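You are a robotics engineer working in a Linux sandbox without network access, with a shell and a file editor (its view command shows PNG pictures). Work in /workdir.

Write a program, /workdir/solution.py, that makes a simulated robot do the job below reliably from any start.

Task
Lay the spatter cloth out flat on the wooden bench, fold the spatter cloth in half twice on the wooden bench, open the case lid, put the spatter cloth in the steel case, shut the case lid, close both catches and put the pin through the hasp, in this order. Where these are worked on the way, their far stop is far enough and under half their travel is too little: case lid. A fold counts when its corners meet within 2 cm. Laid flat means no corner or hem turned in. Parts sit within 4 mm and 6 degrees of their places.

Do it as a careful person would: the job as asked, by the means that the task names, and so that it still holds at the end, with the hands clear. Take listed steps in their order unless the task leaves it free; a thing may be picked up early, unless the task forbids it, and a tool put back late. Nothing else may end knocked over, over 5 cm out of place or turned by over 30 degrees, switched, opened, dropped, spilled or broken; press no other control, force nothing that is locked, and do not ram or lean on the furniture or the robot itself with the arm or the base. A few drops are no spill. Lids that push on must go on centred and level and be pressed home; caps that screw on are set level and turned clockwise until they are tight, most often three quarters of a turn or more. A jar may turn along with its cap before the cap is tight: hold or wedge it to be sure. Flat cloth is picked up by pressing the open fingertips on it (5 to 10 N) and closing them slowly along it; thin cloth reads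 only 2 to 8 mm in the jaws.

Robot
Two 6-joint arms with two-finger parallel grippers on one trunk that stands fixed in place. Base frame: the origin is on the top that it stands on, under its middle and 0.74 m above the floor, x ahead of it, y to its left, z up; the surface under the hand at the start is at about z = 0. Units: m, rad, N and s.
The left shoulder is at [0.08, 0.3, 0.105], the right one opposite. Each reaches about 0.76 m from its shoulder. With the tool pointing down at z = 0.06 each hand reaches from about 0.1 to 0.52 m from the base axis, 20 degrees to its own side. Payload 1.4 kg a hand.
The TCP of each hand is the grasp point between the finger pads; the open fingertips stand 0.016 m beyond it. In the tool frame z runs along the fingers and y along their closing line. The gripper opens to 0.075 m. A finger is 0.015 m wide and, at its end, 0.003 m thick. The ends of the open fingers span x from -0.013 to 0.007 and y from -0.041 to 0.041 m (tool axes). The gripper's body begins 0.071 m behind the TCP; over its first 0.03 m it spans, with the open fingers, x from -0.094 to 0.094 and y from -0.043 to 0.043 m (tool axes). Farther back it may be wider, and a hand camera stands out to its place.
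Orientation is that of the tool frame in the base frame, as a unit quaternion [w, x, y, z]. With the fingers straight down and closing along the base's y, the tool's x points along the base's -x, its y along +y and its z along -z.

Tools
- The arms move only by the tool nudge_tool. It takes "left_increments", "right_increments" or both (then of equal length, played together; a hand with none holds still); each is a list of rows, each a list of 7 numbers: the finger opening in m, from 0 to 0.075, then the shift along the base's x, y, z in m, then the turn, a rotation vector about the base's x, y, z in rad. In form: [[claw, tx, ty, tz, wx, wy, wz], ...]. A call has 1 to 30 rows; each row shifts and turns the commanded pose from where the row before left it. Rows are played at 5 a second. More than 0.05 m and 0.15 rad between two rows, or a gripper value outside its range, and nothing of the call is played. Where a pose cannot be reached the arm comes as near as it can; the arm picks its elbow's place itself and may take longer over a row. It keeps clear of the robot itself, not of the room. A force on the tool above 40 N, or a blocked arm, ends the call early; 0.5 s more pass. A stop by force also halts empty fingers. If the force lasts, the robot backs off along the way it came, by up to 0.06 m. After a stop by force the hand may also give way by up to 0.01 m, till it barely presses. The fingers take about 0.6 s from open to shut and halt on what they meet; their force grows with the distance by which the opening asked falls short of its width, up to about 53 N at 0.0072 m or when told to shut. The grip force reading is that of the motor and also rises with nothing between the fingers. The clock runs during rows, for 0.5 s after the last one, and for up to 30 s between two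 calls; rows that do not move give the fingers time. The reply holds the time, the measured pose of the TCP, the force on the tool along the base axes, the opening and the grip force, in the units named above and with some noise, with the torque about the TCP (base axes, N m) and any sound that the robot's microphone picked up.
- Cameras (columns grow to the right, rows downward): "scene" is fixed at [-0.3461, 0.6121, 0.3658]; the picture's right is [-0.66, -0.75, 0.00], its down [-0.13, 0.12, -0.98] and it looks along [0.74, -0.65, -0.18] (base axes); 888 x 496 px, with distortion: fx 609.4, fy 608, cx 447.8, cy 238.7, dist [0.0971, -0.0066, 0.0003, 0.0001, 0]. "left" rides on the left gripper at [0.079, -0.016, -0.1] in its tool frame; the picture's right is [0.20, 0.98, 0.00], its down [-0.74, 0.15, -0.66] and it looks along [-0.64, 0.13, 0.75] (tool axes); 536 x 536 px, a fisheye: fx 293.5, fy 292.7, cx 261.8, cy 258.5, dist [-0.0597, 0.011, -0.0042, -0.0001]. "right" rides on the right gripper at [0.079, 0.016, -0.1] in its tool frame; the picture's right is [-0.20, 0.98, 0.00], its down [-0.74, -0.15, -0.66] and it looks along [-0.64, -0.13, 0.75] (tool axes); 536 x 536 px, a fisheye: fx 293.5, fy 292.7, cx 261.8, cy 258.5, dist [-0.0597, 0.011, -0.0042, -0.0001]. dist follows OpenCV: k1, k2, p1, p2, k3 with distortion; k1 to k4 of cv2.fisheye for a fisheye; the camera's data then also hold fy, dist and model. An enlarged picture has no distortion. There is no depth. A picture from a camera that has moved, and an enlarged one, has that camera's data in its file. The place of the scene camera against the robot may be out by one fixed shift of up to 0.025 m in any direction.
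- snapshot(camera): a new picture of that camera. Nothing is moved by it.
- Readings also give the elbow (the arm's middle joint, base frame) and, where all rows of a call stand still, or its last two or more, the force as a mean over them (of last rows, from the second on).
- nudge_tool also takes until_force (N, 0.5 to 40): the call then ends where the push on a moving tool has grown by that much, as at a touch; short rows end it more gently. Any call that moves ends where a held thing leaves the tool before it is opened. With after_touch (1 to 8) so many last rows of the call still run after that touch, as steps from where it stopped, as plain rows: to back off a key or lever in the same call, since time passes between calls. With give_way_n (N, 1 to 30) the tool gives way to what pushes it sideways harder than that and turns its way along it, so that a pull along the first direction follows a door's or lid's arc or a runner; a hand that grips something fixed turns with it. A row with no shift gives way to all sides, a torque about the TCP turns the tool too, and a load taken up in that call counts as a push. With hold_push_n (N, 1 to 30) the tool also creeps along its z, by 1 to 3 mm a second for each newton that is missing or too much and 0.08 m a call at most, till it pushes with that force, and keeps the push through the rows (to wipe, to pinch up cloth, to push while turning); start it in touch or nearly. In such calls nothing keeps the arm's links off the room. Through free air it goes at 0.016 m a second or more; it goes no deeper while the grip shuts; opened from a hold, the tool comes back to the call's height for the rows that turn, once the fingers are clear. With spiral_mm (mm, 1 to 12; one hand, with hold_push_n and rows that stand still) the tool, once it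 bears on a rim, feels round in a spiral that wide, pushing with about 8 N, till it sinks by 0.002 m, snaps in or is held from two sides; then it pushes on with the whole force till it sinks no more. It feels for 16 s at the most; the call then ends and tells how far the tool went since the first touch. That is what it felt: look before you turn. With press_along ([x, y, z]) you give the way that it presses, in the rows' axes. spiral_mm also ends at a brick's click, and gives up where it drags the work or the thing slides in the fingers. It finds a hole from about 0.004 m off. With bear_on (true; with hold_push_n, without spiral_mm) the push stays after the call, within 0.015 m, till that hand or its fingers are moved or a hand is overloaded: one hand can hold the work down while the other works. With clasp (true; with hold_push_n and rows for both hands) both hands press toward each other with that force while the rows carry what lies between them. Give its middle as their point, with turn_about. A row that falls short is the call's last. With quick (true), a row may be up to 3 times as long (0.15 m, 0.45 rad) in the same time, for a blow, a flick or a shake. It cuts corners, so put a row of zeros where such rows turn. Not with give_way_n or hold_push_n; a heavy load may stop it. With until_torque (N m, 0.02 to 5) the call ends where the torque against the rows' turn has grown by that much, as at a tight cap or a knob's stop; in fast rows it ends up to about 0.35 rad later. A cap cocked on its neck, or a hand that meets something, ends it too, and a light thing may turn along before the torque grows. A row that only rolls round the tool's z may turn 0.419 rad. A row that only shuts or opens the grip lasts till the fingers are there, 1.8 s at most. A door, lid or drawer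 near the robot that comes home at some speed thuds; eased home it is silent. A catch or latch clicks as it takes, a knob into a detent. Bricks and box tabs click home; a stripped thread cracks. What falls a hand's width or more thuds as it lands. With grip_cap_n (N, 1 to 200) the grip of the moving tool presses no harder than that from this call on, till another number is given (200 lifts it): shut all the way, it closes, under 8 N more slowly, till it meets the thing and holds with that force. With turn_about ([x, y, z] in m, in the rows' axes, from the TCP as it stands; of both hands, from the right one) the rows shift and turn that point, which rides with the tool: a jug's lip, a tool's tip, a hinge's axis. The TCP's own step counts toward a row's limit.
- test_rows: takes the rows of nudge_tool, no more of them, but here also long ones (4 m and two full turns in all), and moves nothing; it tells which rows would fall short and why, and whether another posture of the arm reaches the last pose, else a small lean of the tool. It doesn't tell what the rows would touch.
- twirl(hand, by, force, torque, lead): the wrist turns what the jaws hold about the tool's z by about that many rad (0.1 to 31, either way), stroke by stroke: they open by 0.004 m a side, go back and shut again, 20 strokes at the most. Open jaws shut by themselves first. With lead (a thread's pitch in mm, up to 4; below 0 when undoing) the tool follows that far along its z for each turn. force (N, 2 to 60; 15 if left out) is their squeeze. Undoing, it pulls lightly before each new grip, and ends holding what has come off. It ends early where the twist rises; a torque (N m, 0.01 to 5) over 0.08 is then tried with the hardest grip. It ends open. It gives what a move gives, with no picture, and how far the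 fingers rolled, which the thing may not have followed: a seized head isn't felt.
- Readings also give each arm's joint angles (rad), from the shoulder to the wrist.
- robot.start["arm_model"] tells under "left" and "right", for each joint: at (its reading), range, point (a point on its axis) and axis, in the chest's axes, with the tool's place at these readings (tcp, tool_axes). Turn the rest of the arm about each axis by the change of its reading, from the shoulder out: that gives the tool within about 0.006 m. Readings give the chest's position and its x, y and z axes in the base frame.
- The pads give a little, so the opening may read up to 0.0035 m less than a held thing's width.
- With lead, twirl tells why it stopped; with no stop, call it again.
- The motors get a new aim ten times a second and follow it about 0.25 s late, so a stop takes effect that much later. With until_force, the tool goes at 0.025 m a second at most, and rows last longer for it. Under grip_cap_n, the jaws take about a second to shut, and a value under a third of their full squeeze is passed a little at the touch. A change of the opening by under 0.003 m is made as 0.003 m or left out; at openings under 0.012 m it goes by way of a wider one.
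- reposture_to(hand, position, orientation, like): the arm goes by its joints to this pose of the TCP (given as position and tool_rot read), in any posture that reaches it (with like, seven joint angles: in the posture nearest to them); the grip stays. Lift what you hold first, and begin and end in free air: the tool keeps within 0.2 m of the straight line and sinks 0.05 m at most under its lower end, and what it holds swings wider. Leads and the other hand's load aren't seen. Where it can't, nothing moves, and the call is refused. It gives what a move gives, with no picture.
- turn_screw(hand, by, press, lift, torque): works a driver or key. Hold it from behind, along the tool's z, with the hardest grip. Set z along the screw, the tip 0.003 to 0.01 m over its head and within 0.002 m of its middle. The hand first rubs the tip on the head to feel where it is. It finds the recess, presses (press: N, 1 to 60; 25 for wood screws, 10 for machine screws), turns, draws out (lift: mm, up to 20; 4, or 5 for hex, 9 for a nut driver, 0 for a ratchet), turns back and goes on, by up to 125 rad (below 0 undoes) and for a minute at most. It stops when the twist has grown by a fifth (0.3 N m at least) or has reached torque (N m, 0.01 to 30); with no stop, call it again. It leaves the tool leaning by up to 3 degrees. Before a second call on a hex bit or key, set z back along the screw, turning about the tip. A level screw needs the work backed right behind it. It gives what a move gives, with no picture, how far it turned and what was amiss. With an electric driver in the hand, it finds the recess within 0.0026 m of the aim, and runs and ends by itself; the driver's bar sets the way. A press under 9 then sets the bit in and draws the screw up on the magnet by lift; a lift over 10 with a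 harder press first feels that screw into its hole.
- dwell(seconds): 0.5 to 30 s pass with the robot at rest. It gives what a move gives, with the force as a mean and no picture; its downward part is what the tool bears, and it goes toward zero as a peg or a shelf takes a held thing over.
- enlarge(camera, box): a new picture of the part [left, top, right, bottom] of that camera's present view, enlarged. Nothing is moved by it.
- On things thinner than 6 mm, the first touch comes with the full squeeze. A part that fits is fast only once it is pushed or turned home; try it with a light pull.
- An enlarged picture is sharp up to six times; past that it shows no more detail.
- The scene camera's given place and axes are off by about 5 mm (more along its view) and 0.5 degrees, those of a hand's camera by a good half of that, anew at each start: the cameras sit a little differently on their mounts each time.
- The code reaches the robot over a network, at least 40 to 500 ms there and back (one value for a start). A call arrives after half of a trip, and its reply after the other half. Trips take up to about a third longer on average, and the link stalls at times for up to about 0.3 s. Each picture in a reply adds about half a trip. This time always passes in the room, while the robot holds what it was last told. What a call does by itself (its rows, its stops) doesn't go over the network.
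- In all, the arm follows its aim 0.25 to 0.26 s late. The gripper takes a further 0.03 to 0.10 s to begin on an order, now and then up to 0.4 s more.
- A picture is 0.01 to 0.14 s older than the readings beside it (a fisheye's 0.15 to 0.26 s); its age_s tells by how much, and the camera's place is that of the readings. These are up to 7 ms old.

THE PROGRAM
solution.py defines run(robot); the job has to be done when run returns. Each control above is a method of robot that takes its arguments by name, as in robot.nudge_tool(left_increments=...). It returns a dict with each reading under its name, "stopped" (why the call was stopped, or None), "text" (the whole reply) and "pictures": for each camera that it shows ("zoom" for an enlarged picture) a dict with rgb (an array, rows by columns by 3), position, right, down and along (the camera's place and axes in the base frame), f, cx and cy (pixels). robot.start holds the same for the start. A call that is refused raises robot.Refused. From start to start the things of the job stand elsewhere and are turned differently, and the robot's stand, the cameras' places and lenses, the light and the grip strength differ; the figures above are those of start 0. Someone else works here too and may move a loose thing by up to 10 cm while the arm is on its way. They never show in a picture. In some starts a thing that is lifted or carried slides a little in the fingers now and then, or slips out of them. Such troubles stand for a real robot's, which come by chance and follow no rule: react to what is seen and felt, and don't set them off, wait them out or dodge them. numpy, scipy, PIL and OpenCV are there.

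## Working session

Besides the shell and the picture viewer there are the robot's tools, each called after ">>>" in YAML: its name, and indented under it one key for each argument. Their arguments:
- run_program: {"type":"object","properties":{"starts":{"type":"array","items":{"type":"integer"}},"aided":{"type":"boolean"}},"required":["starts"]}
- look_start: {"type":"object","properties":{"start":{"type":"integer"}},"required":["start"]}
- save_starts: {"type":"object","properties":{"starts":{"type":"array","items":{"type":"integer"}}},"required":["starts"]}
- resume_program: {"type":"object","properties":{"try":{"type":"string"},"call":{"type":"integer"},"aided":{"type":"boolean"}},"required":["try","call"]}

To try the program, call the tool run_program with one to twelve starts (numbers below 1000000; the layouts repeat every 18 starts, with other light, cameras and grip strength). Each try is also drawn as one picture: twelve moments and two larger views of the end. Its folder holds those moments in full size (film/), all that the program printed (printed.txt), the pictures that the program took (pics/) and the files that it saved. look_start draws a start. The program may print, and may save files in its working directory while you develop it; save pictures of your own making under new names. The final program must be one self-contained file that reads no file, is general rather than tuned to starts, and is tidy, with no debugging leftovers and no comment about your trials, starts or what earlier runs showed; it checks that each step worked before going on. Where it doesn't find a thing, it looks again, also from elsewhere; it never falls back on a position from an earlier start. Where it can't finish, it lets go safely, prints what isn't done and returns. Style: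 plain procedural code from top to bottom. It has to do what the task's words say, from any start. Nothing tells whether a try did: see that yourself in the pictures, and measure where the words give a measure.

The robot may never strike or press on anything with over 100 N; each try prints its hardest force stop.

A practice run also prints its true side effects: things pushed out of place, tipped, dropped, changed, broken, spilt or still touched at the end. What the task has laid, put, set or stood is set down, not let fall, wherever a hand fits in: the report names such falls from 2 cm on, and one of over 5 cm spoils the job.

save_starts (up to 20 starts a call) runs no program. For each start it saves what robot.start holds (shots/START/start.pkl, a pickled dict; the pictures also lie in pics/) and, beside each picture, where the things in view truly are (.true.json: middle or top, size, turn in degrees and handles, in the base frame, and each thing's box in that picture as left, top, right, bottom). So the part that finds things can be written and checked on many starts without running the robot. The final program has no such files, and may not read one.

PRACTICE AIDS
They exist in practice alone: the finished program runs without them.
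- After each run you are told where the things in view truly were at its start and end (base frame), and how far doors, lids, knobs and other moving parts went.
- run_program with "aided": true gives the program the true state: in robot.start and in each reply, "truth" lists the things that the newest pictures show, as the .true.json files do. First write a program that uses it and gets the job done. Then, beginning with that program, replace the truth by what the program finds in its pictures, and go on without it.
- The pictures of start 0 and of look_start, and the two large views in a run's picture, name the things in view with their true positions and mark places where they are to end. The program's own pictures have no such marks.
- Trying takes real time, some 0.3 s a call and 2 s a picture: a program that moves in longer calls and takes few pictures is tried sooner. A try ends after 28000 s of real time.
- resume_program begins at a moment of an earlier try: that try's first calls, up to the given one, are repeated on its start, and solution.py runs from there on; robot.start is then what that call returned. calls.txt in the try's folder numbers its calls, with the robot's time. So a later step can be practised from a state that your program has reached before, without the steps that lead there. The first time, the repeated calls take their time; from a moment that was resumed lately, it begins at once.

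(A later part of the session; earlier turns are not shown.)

View /workdir/dev/a.png

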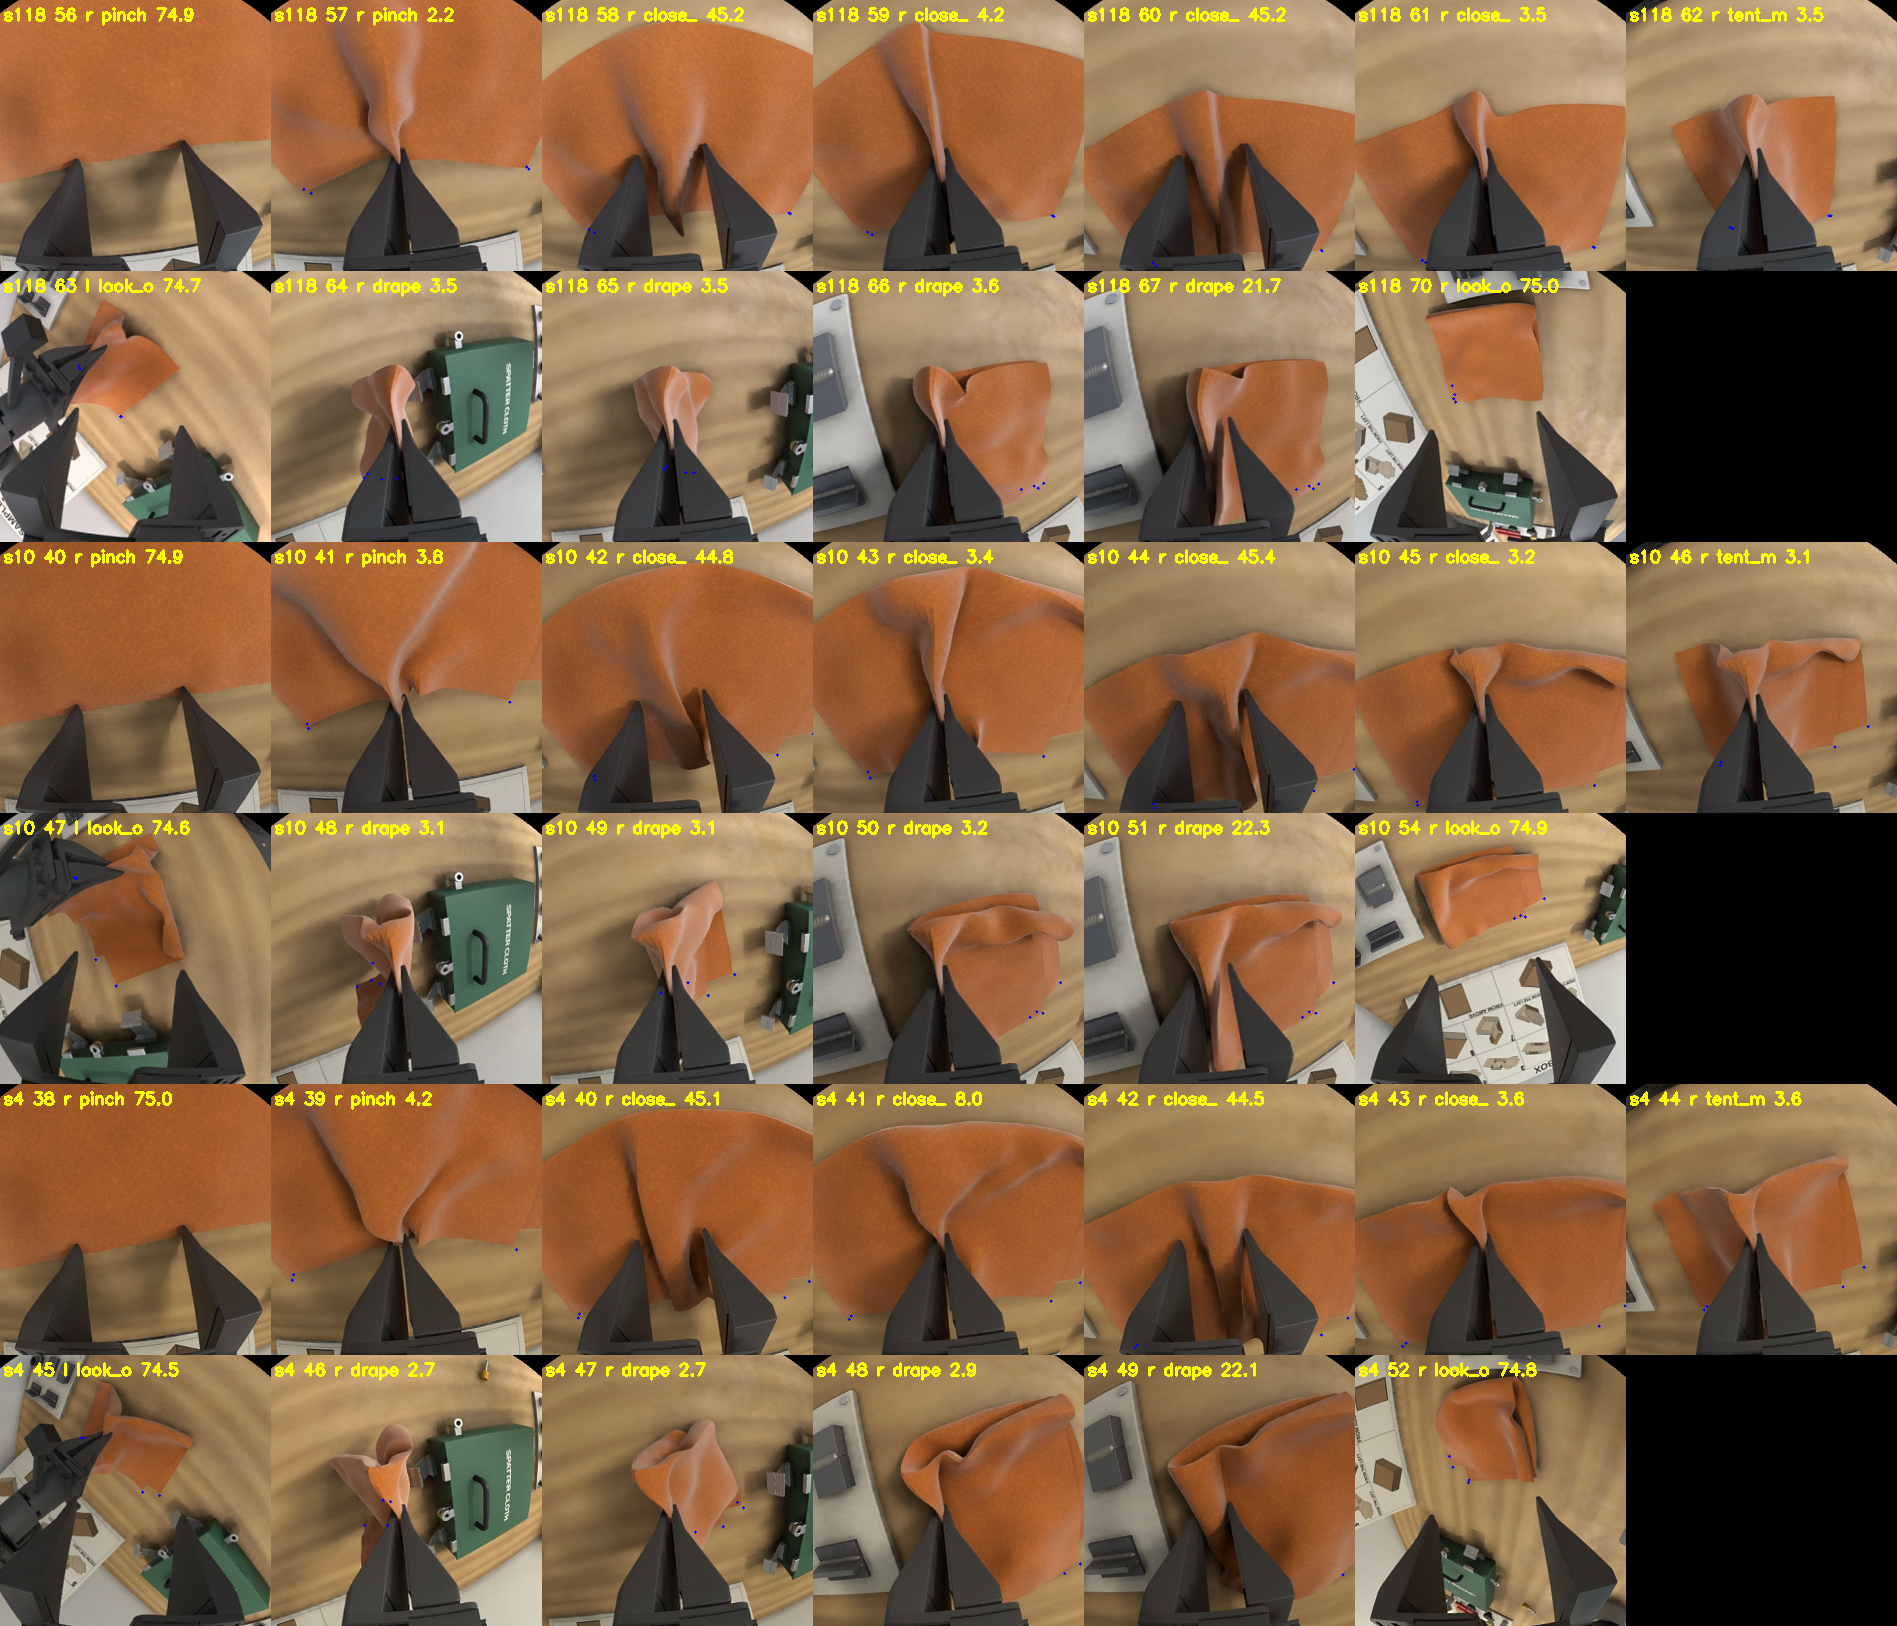

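```bash
cd /workdir; wc -l src/*.py; cat src/g_fold.py
```

```text
   169 src/a_geom.py
   117 src/b_calib.py
   359 src/c_move.py
   164 src/d_hold.py
    85 src/dev.py
   232 src/e_see.py
   323 src/f_flat.py
   226 src/g_fold.py
   350 src/h_case.py
    92 src/x17.py
    37 src/x18.py
    25 src/z_main.py
  2179 total


# ---------------------------------------------------------------- folding

# A fold is pinched up as a ridge along the middle line. Hung from it and drawn along, both halves come down as one.
GATHER = 0.055  # the opening from which a ridge is pinched up
TENT = 0.07  # at this height of the ridge the cloth is taut, and its ends still lie on the bench
P = dict(out=1.0, zip=1, upright=0)  # dev


def drape(places, way, length, ends, lean):
    """Hang the held cloth over these places, draw it along `way` as it sinks so that all layers trail, and let go."""
    draw(places, way, [(0, length + 0.02)], 0.003, step=0.015)
    look("right"); note("hang", in_bench(true_corners()))  # dev
    draw(places, way, [(0.02, length + 0.004), (0.05, length - 0.012), (0.085, length - 0.038)], 0.01, step=0.012)
    look("right")  # dev
    S.held.update({hand: spin(lean * np.cross(UP, way)) @ S.held[hand] for hand in places})
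    draw(places, way, ends, 0.003, step=0.012)
    look("right"); note("release", *(tip_pose(h)[1][:, 2] for h in places))  # dev
    fingers(places, [0.012, 0.022, 0.022, 0.022])
    look("right")  # dev
    carry({hand: [tip_pose(hand)[0] + lean * ahead * way + z * UP for ahead, z in ((0.04, 0.03), (0.05, 0.08))]
           for hand in places}, 0.012)


def drop_ridge(hands, way):
    """Lay a ridge down to one side and let go of it."""
    carry({hand: [tip_pose(hand)[0] * [1, 1, 0] + ahead * way + z * UP for ahead, z in ((0.03, 0.055), (0.05, 0.02))]
           for hand in hands}, 0.012)
    let_go(hands, 0.04)


def tent_miss(hands, way):
    """How far apart the corners would come down if the cloth were folded along the ridge that is held."""
    return 0


def raise_middle(mask):
    """Pinch up a ridge across the flat cloth, a hand at each end of it. Returns the way across it, or None."""
    corners = outer_corners(mask)
    ends = {"left": corners[[0, 3]].mean(0), "right": corners[[1, 2]].mean(0)}
    way = into_cloth(ends)
    inward = {hand: SIDE[hand] * np.cross(way, UP) for hand in SIDE}
    points = {hand: ends[hand] + 0.016 * inward[hand] + 0.002 * way for hand in SIDE}
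    x, y, _ = in_bench(points["right"])
    if x < TRAY_X + 0.04:
        points["right"] += max(TRAY_Y + 0.02 - y, 0) * inward["right"]
    axes, cost = stances(points, dict.fromkeys(SIDE, heading(way)), GATHER, 0, P["out"])
    note("ridge1", cost, *(x for h in SIDE for x in (axes[h][:, 0], axes[h][:, 2])))  # dev
    for hand in ("right", "left"):
        points[hand] += 0.012 * inward[hand] * (axes[hand][:, 0] @ inward[hand] > 0)
        hover(hand, points[hand], axes[hand], GATHER)
    if not pinch(points):
        let_go(SIDE)
        return None
    draw({hand: points[hand] - 0.0015 * inward[hand] for hand in SIDE}, way, [(0, TENT)], 0.003, step=0.012)
    return way


def fold_first(mask):
    """Fold the flat cloth into a strip that lies across the lane, its crease toward the robot. True if it was laid."""
    way = raise_middle(mask)
    if way is None:
        return False
    if tent_miss(SIDE, way) > 0.014:
        drop_ridge(SIDE, way)
        return False
    length, span = (CLOTH - GATHER) / 2 + 0.006, size(between_hands())
    carry({hand: [tip_pose(hand)[0] * [1, 1, 0] + (length + 0.025) * UP] for hand in SIDE}, 0.015)
    turn_held(SIDE, S.bench[2] - heading(way))
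    places = abreast(min(out_from_robot(0.445), 0.105), LANE, 0, span)
    drape(places, -away(), length, [(0.135, length - 0.08), (0.175, 0.03), (0.19, 0.016)], 0.6)
    return True


def close_on(point, R, opening, z):
    """Come down over a ridge and close the right hand on it, clear of what lies flat."""
    go("right", point + 0.04 * UP, R, grip=opening)
    go("right", point + (z + 0.003) * UP)
    settle({"right": point + z * UP})
    look("right")  # dev
    fingers(["right"], [*np.arange(0, opening - 0.003, 0.005)[::-1], 0, 0])
    S.held["right"] = tip_pose("right")[1]
    look("right"); note("closed", width("right"))  # dev


def raise_strip_middle(mask):
    """Pinch up a ridge at the strip's open side, where both layers come, and work along it toward the crease."""
    corners = outer_corners(mask)
    crease, way = corners[:2].mean(0), unit(corners[1] - corners[0])
    across = np.cross(UP, way)
    rim = rim_of(mask) - crease
    breadth = (rim[abs(rim @ way) < 0.01] @ across).max()
    points = [crease + 0.004 * way + share * breadth * across for share in (0.95, 0.77, 0.6, 0.44, 0.28)]
    note("strip", size(corners[1] - corners[0]), breadth, (true_corners().mean(0) - crease) @ way)  # dev
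    hover("right", points[0], stance("right", points[0], heading(way), OPEN)[0], OPEN)
    if not pinch({"right": points[0]}):
        let_go(["right"])
        return None
    go("right", points[0] + 0.008 * UP)
    for point in points[2::2] if not P["zip"] else ():  # dev
        fingers(["right"], [.012, .025, .04, .04]); shift(["right"], .035 * UP)  # dev
        close_on(point, stance("right", point + .006 * UP, heading(way), .045, toward=-.48 * across)[0], .045, .0075)  # dev
    for point in points[1:]:
        if not P["zip"]: break  # dev
        R = stance("right", point + 0.006 * UP, heading(way), 0.03, toward=-0.48 * across)[0]
        fingers(["right"], [0.012, 0.028])
        go("right", point + 0.0085 * UP, R, step=0.012)
        settle({"right": point + 0.0075 * UP}, 0.0015)
        look("right")  # dev
        fingers(["right"], [0.02, 0.012, 0.006, 0, 0])
        S.held["right"] = tip_pose("right")[1]
        look("right"); note("closed", width("right"), R[:, 2])  # dev
    draw({"right": points[-1]}, way, [(0, TENT)], 0.003, step=0.012)
    return way


def pull_straight():
    """Draw the two ends of the strip's crease apart."""
    corners = outer_corners(survey(lane_middle())[1])
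    state("dropped")  # dev
    way = unit(corners[1] - corners[0])
    slack = max(CLOTH - size(corners[1] - corners[0]), 0) / 2 + 0.004
    starts = {hand: corner + 0.02 * (np.cross(UP, way) + SIDE[hand] * way) for hand, corner in zip(SIDE, corners)}
    drag({hand: (start, start - SIDE[hand] * slack * way) for hand, start in starts.items()})


def fold_second(mask):
    """Fold the strip into a packet, its new crease to the right. True if it was laid."""
    way = raise_strip_middle(mask)
    if way is None or not holds("right") or tent_miss(["right"], way) > 0.016:
        if way is not None:
            drop_ridge(["right"], way)
        pull_straight()
        return False
    length, right = 0.135, np.cross(away(), UP)
    carry({"right": [tip_pose("right")[0] * [1, 1, 0] + (length + 0.025) * UP]}, 0.012)
    turn_held(["right"], heading(right) - heading(way))
    drape({"right": at_bench(out_from_robot(0.315), -0.22)}, right, length,
          [(0.135, length - 0.08), (0.175, 0.03), (0.245, 0.008 if P["upright"] else 0.016)], 0 if P["upright"] else 0.6)
    S.crease = tip_pose("right")[0] * [1, 1, 0]  # dev
    return True


def is_folded(mask, length):
    """True if an outline is that of the cloth folded evenly to half its breadth and to this length."""
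    sides = bundle(mask)[1]
    note("folded?", sides, mask.sum() * CELL ** 2 / sides.prod())  # dev
    even = mask.sum() * CELL ** 2 > 0.87 * sides.prod()
    return even and abs(sides[0] - length - 0.003) < 0.022 and abs(sides[1] - CLOTH / 2 - 0.005) < 0.02


def fold_twice():
    """Lay the cloth flat and fold it twice, anew from where it is not as it should be."""
    for _ in range(8):
        if not fold_first(lay_flat()[1]):
            continue
        mask = survey(lane_middle())[1]
        state("fold1")  # dev
        for _ in range(4):
            if not is_folded(mask, CLOTH):
                break
            laid = fold_second(mask)
            mask = survey(lane_middle())[1]
            state("fold2" if laid else "fold1")  # dev
        if is_folded(mask, CLOTH / 2):
            return
    raise Failed("the folds are not even")


# ---------------------------------------------------------------- putting the cloth in the case

def take_edge(edge, way, bite, tilt, rise=0.0):
    """Pinch all layers at a point of an edge with the right hand. True if cloth is then held."""
    point = edge * [1, 1, 0] + (bite - GAP) / 2 * way + rise * UP
    R, cost = stance("right", point, heading(way), bite + GAP, tilt)
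    note("take_edge", cost, R[:, 2])  # dev
    if cost > 6:
        return False
    hover("right", point, R, bite + GAP)
    if is_bare(look("right"), edge + 0.02 * way):
        return False
    if not pinch({"right": point}):
        let_go(["right"])
    return holds("right") and S.grip["right"] == 0


def lay_in_case(length, aside):
    """Carry the packet, held by its crease, over the open case and lay it on the floor from the hinge on."""
    way, places = level(S.case[2] - np.pi / 2), {"right": at_case(aside, 0.092, 0.004)}
    carry({"right": [tip_pose("right")[0] * [1, 1, 0] + (length + 0.09) * UP]}, step=0.015)
    draw(places, way, [(0.15, length + 0.09), (0.05, length + 0.08), (0.005, length + 0.045)], 0.01, step=0.015)
    scene()  # dev
    drape(places, way, length, [(0.122, length - 0.08), (0.145, 0.032), (0.155, 0.018)], 0.35)


def lies_in_case():
    """True if views from above show cloth on the case's floor and none on or over its walls."""
    x, y = np.meshgrid(*[np.arange(-0.14, 0.14, 0.002)] * 2)
    ring, views = np.maximum(abs(x), abs(y)), []
    for _ in range(2):
        views.append(look_over("right", square(at_case(0, 0, 0.004), 0.2), views, 0.3))
    orange = np.min([sample(view, (orangeness(view) > 0.5) | (unhidden(view) == 0), at_case(x, y, 0.05)) for view in views], 0)
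    seen = np.max([sample(view, unhidden(view), at_case(x, y, 0.05)) for view in views], 0)
    inside, over = ((orange * seen)[where].sum() * 0.002 ** 2 for where in (ring < 0.1, ring > 0.107))
    state("stowed"); note("in case", inside, over)  # dev
    return inside > 0.008 and over < 0.0001


def stow():
    for tilt in (0.14, 0.1, 0.18, 0.14):
        box, sides = bundle(survey(lane_middle())[1])
        state("packet")  # dev
        crease, way = (box[1] + box[2]) / 2, unit(box[0] - box[1])
        if P["upright"]:  # dev
            P["upright"] = 0; p = S.crease; R = stance("right", p, heading(way), .04)[0]; hover("right", p, R, .04); close_on(p, R, .04, .004); note("light", in_bench(p - crease + at_bench(0, 0)))  # dev
            if holds("right"):  # dev
                turn_held(["right"], S.case[2] + np.pi / 2 - heading(way)); lay_in_case(.138, (p - crease) @ away())  # dev
                if lies_in_case(): return  # dev
            let_go(["right"]); continue  # dev
        if take_edge(crease, way, 0.045, tilt, 0.003):
            turn_held(["right"], S.case[2] + np.pi / 2 - heading(way))
            lay_in_case(0.125, 0)
            if lies_in_case():
                return
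    raise Failed("the cloth is not in the case")
```

```bash
cd /workdir; cat src/d_hold.py
```

```text
# ---------------------------------------------------------------- taking and carrying

HOVER = 0.06
RELEASE = 0.029  # from this height the pinched pleat springs open as it lands


def heading(v):
    return np.arctan2(v[..., 1], v[..., 0])


def level(angle):
    """The level unit vector with this heading."""
    return np.stack([np.cos(angle), np.sin(angle), 0 * angle], -1)


def wrap(angle, period=2 * np.pi):
    return (angle + period / 2) % period - period / 2


def strain(hand, q, grip, want=0.015, **room):
    """A cost that is nil where the arm has room in its joints and round it, and passes 1 where it has too little."""
    return (np.maximum(0.16 - joint_room(q), 0) / 0.09) ** 4 + (
        np.maximum(want - clearance(hand, q, grip, **room), 0) / (want - 0.004)) ** 4


def stance(hand, point, closing, grip, tilt=0.0, toward=(0, 0, 0), camera=(0, 0, 0), **room):
    """The best tool axes for a pinch at a point along the heading `closing`, and their cost.

    The fingertips are level, or by `tilt` the one ahead is higher. If they can, they point down and so far `toward`,
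    and the hand's camera stands out to the side `camera`."""
    yaw, lean = (a.ravel() for a in np.meshgrid(closing + np.radians(np.arange(0, 360, 5)), np.arange(-0.75, 0.8, 0.05)))
    R = hand_axes(yaw, lean)
    cost = size(R[..., 2] * [1, 1, 0] - toward) ** 2 + 8 * wrap(yaw + np.pi / 2 - closing, np.pi) ** 2
    cost += size(np.array(camera)) * (R[..., 0] @ camera < 0)
    R, cost = spin(tilt * level(closing - np.pi / 2)) @ R[cost < 2], cost[cost < 2]
    for rise in (0, HOVER):
        q = joints_at(hand, point + rise * UP, R)
        cost = cost + strain(hand, q, grip, **room) + 0.015 * np.nan_to_num((q[:, 4:] ** 2).sum(1))
    return R[np.argmin(cost)], cost.min()


def stances(points, closings, grip, tilt, cameras_out=0):
    """The tool axes for hands that pinch at the same time and keep clear of each other, and the greater cost."""
    axes, costs, other = {}, {}, False
    for hand in ("left", "right", "left"):
        across = points[OTHER[hand]] - points[hand]
        toward = unit(across) * max(0, 6 * (0.205 - size(across)))
        axes[hand], costs[hand] = stance(hand, points[hand], closings[hand], grip, tilt, toward, -cameras_out * unit(across), other=other)
        other = joints_at(hand, points[hand] + HOVER / 2 * UP, axes[hand])
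    return axes, max(costs.values())


def hover(hand, point, R, opening):
    if not travel(hand, joints_at(hand, point + HOVER * UP, R), grip=opening):
        raise Failed(f"the {hand} arm was kept from its place")


def bear_down(points, push):
    """From above them, set the fingertips on these points and press."""
    follow({hand: line(hand, point + 0.012 * UP) for hand, point in points.items()}, 0.02)
    settle({hand: point + 0.009 * UP for hand, point in points.items()}, 0.002)
    shift(points, -0.012 * UP)
    play({hand: [[S.grip[hand], 0, 0, 0, 0, 0, 0]] * 5 for hand in points}, hold_push_n=push, press_along=[0, 0, -1])


def pinch(points, scoop=0 * UP, push=7):
    """From above it, press the open fingertips on the cloth and close them along it. True if cloth is then held.

    With `scoop`, the way into the cloth, the finger ahead stays and the other brings it the top layer alone."""
    bear_down(points, push)
    for hand in points: look(hand)  # dev
    for _ in range(3):
        steps = np.arange(0, max(map(width, points)) - 0.003, 0.004)[::-1]
        rows = [[opening, *(0.002 * scoop), 0, 0, 0] for opening in steps] + [[0] * 7]
        if not play(dict.fromkeys(points, rows), hold_push_n=push, press_along=[0, 0, -1]):
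            break
    S.held.update({hand: tip_pose(hand)[1] for hand in points})
    ease(points, 0.015)
    for hand in points: look(hand); note("pinched", hand, width(hand))  # dev
    return all(map(holds, points))


def holds(hand):
    return width(hand) > 0.00025


def ease(hands, height=0.012):
    """Take the push off the bench."""
    aims = {hand: tip_pose(hand)[0] * [1, 1, 0] + height * UP for hand in hands}
    shift(hands, (0.012 + height) * UP)
    settle(aims, 0.006)


def plan_carry(hand, route, beside):
    """Joint readings that take the fingertips along a route, the jaws kept square to the cloth as the arm allows."""
    start, R = tip_pose(hand)
    points = through([start, *route], 6)
    turning = Rotation.from_matrix(S.held[hand] @ R.T).as_rotvec()
    wishes = spin(np.linspace(0, 1, len(points))[:, None] * turning) @ R
    path = [joints(hand)]
    for k, (point, wish) in enumerate(zip(points[1:], wishes[1:]), 1):
        hem, other = np.cross(wish[:, 1], UP), beside is not None and beside[k]
        for spread in (0.4, 0.12, 0.03):
            tries = spin(np.linspace(0, spread, 120)[:, None] * S.random.normal(size=(120, 3))) @ R
            q = joints_at(hand, point, tries)
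            cost = 0.6 * angle_between(tries, wish) ** 2 + 2 * size(hem @ (tries - wish)) ** 2 + 0.2 * size(q - path[-1]) ** 2
            best = np.argmin(np.nan_to_num(cost + strain(hand, q, 0, 0.02, other=other), nan=1e9))
            R = tries[best]
        path.append(q[best])


def carry(routes, step=0.02, **options):
    """Take the hands along their routes, turning them to the axes in S.held."""
    paths = {}
    for hand in ("left", "right", "left") if len(routes) > 1 else routes:
        paths[hand] = plan_carry(hand, routes[hand], paths.get(OTHER[hand]))
    for hand, path in paths.items():  # dev
        note("carry", hand, "room", joint_room(path).min(), "clear", clearance(hand, path, 0, other=paths.get(OTHER[hand], False)).min(), "jump", abs(np.diff(path, axis=0)).max(), "z", forward(hand, path[-1])[1][:, 2].round(2), "y", forward(hand, path[-1])[1][:, 1].round(2))  # dev
    return follow({hand: through(path, 4) for hand, path in paths.items()}, step, **options)


def turn_held(hands, angle):
    S.held.update({hand: turn(2, wrap(angle)) @ S.held[hand] for hand in hands})


def between_hands():
    return tip_pose("right")[0] - tip_pose("left")[0]


def abreast(x, y, z, span):
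    """Places for the two hands side by side about a point of the bench's frame."""
    return {hand: at_bench(x, y + SIDE[hand] * span / 2, z) for hand in SIDE}


def stretch(most):
    """Move the hands apart till the cloth between them is taut. Returns how far apart they then are."""
    way = unit(between_hands())
    while size(between_hands()) < most:
        stopped = play({hand: [[0, *(-0.003 * SIDE[hand] * way), 0, 0, 0], [0] * 7, [0] * 7] for hand in SIDE})
        pull = np.subtract(S.reply["left_force"], S.reply["right_force"]) @ way / 2
        note("span", size(between_hands()), "pull", pull)  # dev
        if stopped or pull > 3:
            break
    return size(between_hands())


def let_go(hands, opening=0.06):
    """Open the fingers where they are and lift them clear."""
    fingers(hands, [0.012, opening / 2, opening, opening])
    carry({hand: [tip_pose(hand)[0] + 0.07 * UP] for hand in hands})


def put_down():
    """Lower what the hands hold till it rests on something, and let go of it."""
    for hand in SIDE:
        if S.grip[hand] == 0 and holds(hand):
            shift([hand], -max(tip_pose(hand)[0][2] - 0.02, 0.001) * UP, 0.02, until_force=8)
    for hand in SIDE:
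        fingers([hand], [max(S.grip[hand], 0.04)] * 2, grip_cap_n=200)
        if tip_pose(hand)[0][2] < 0.15:
            shift([hand], 0.07 * UP)
```

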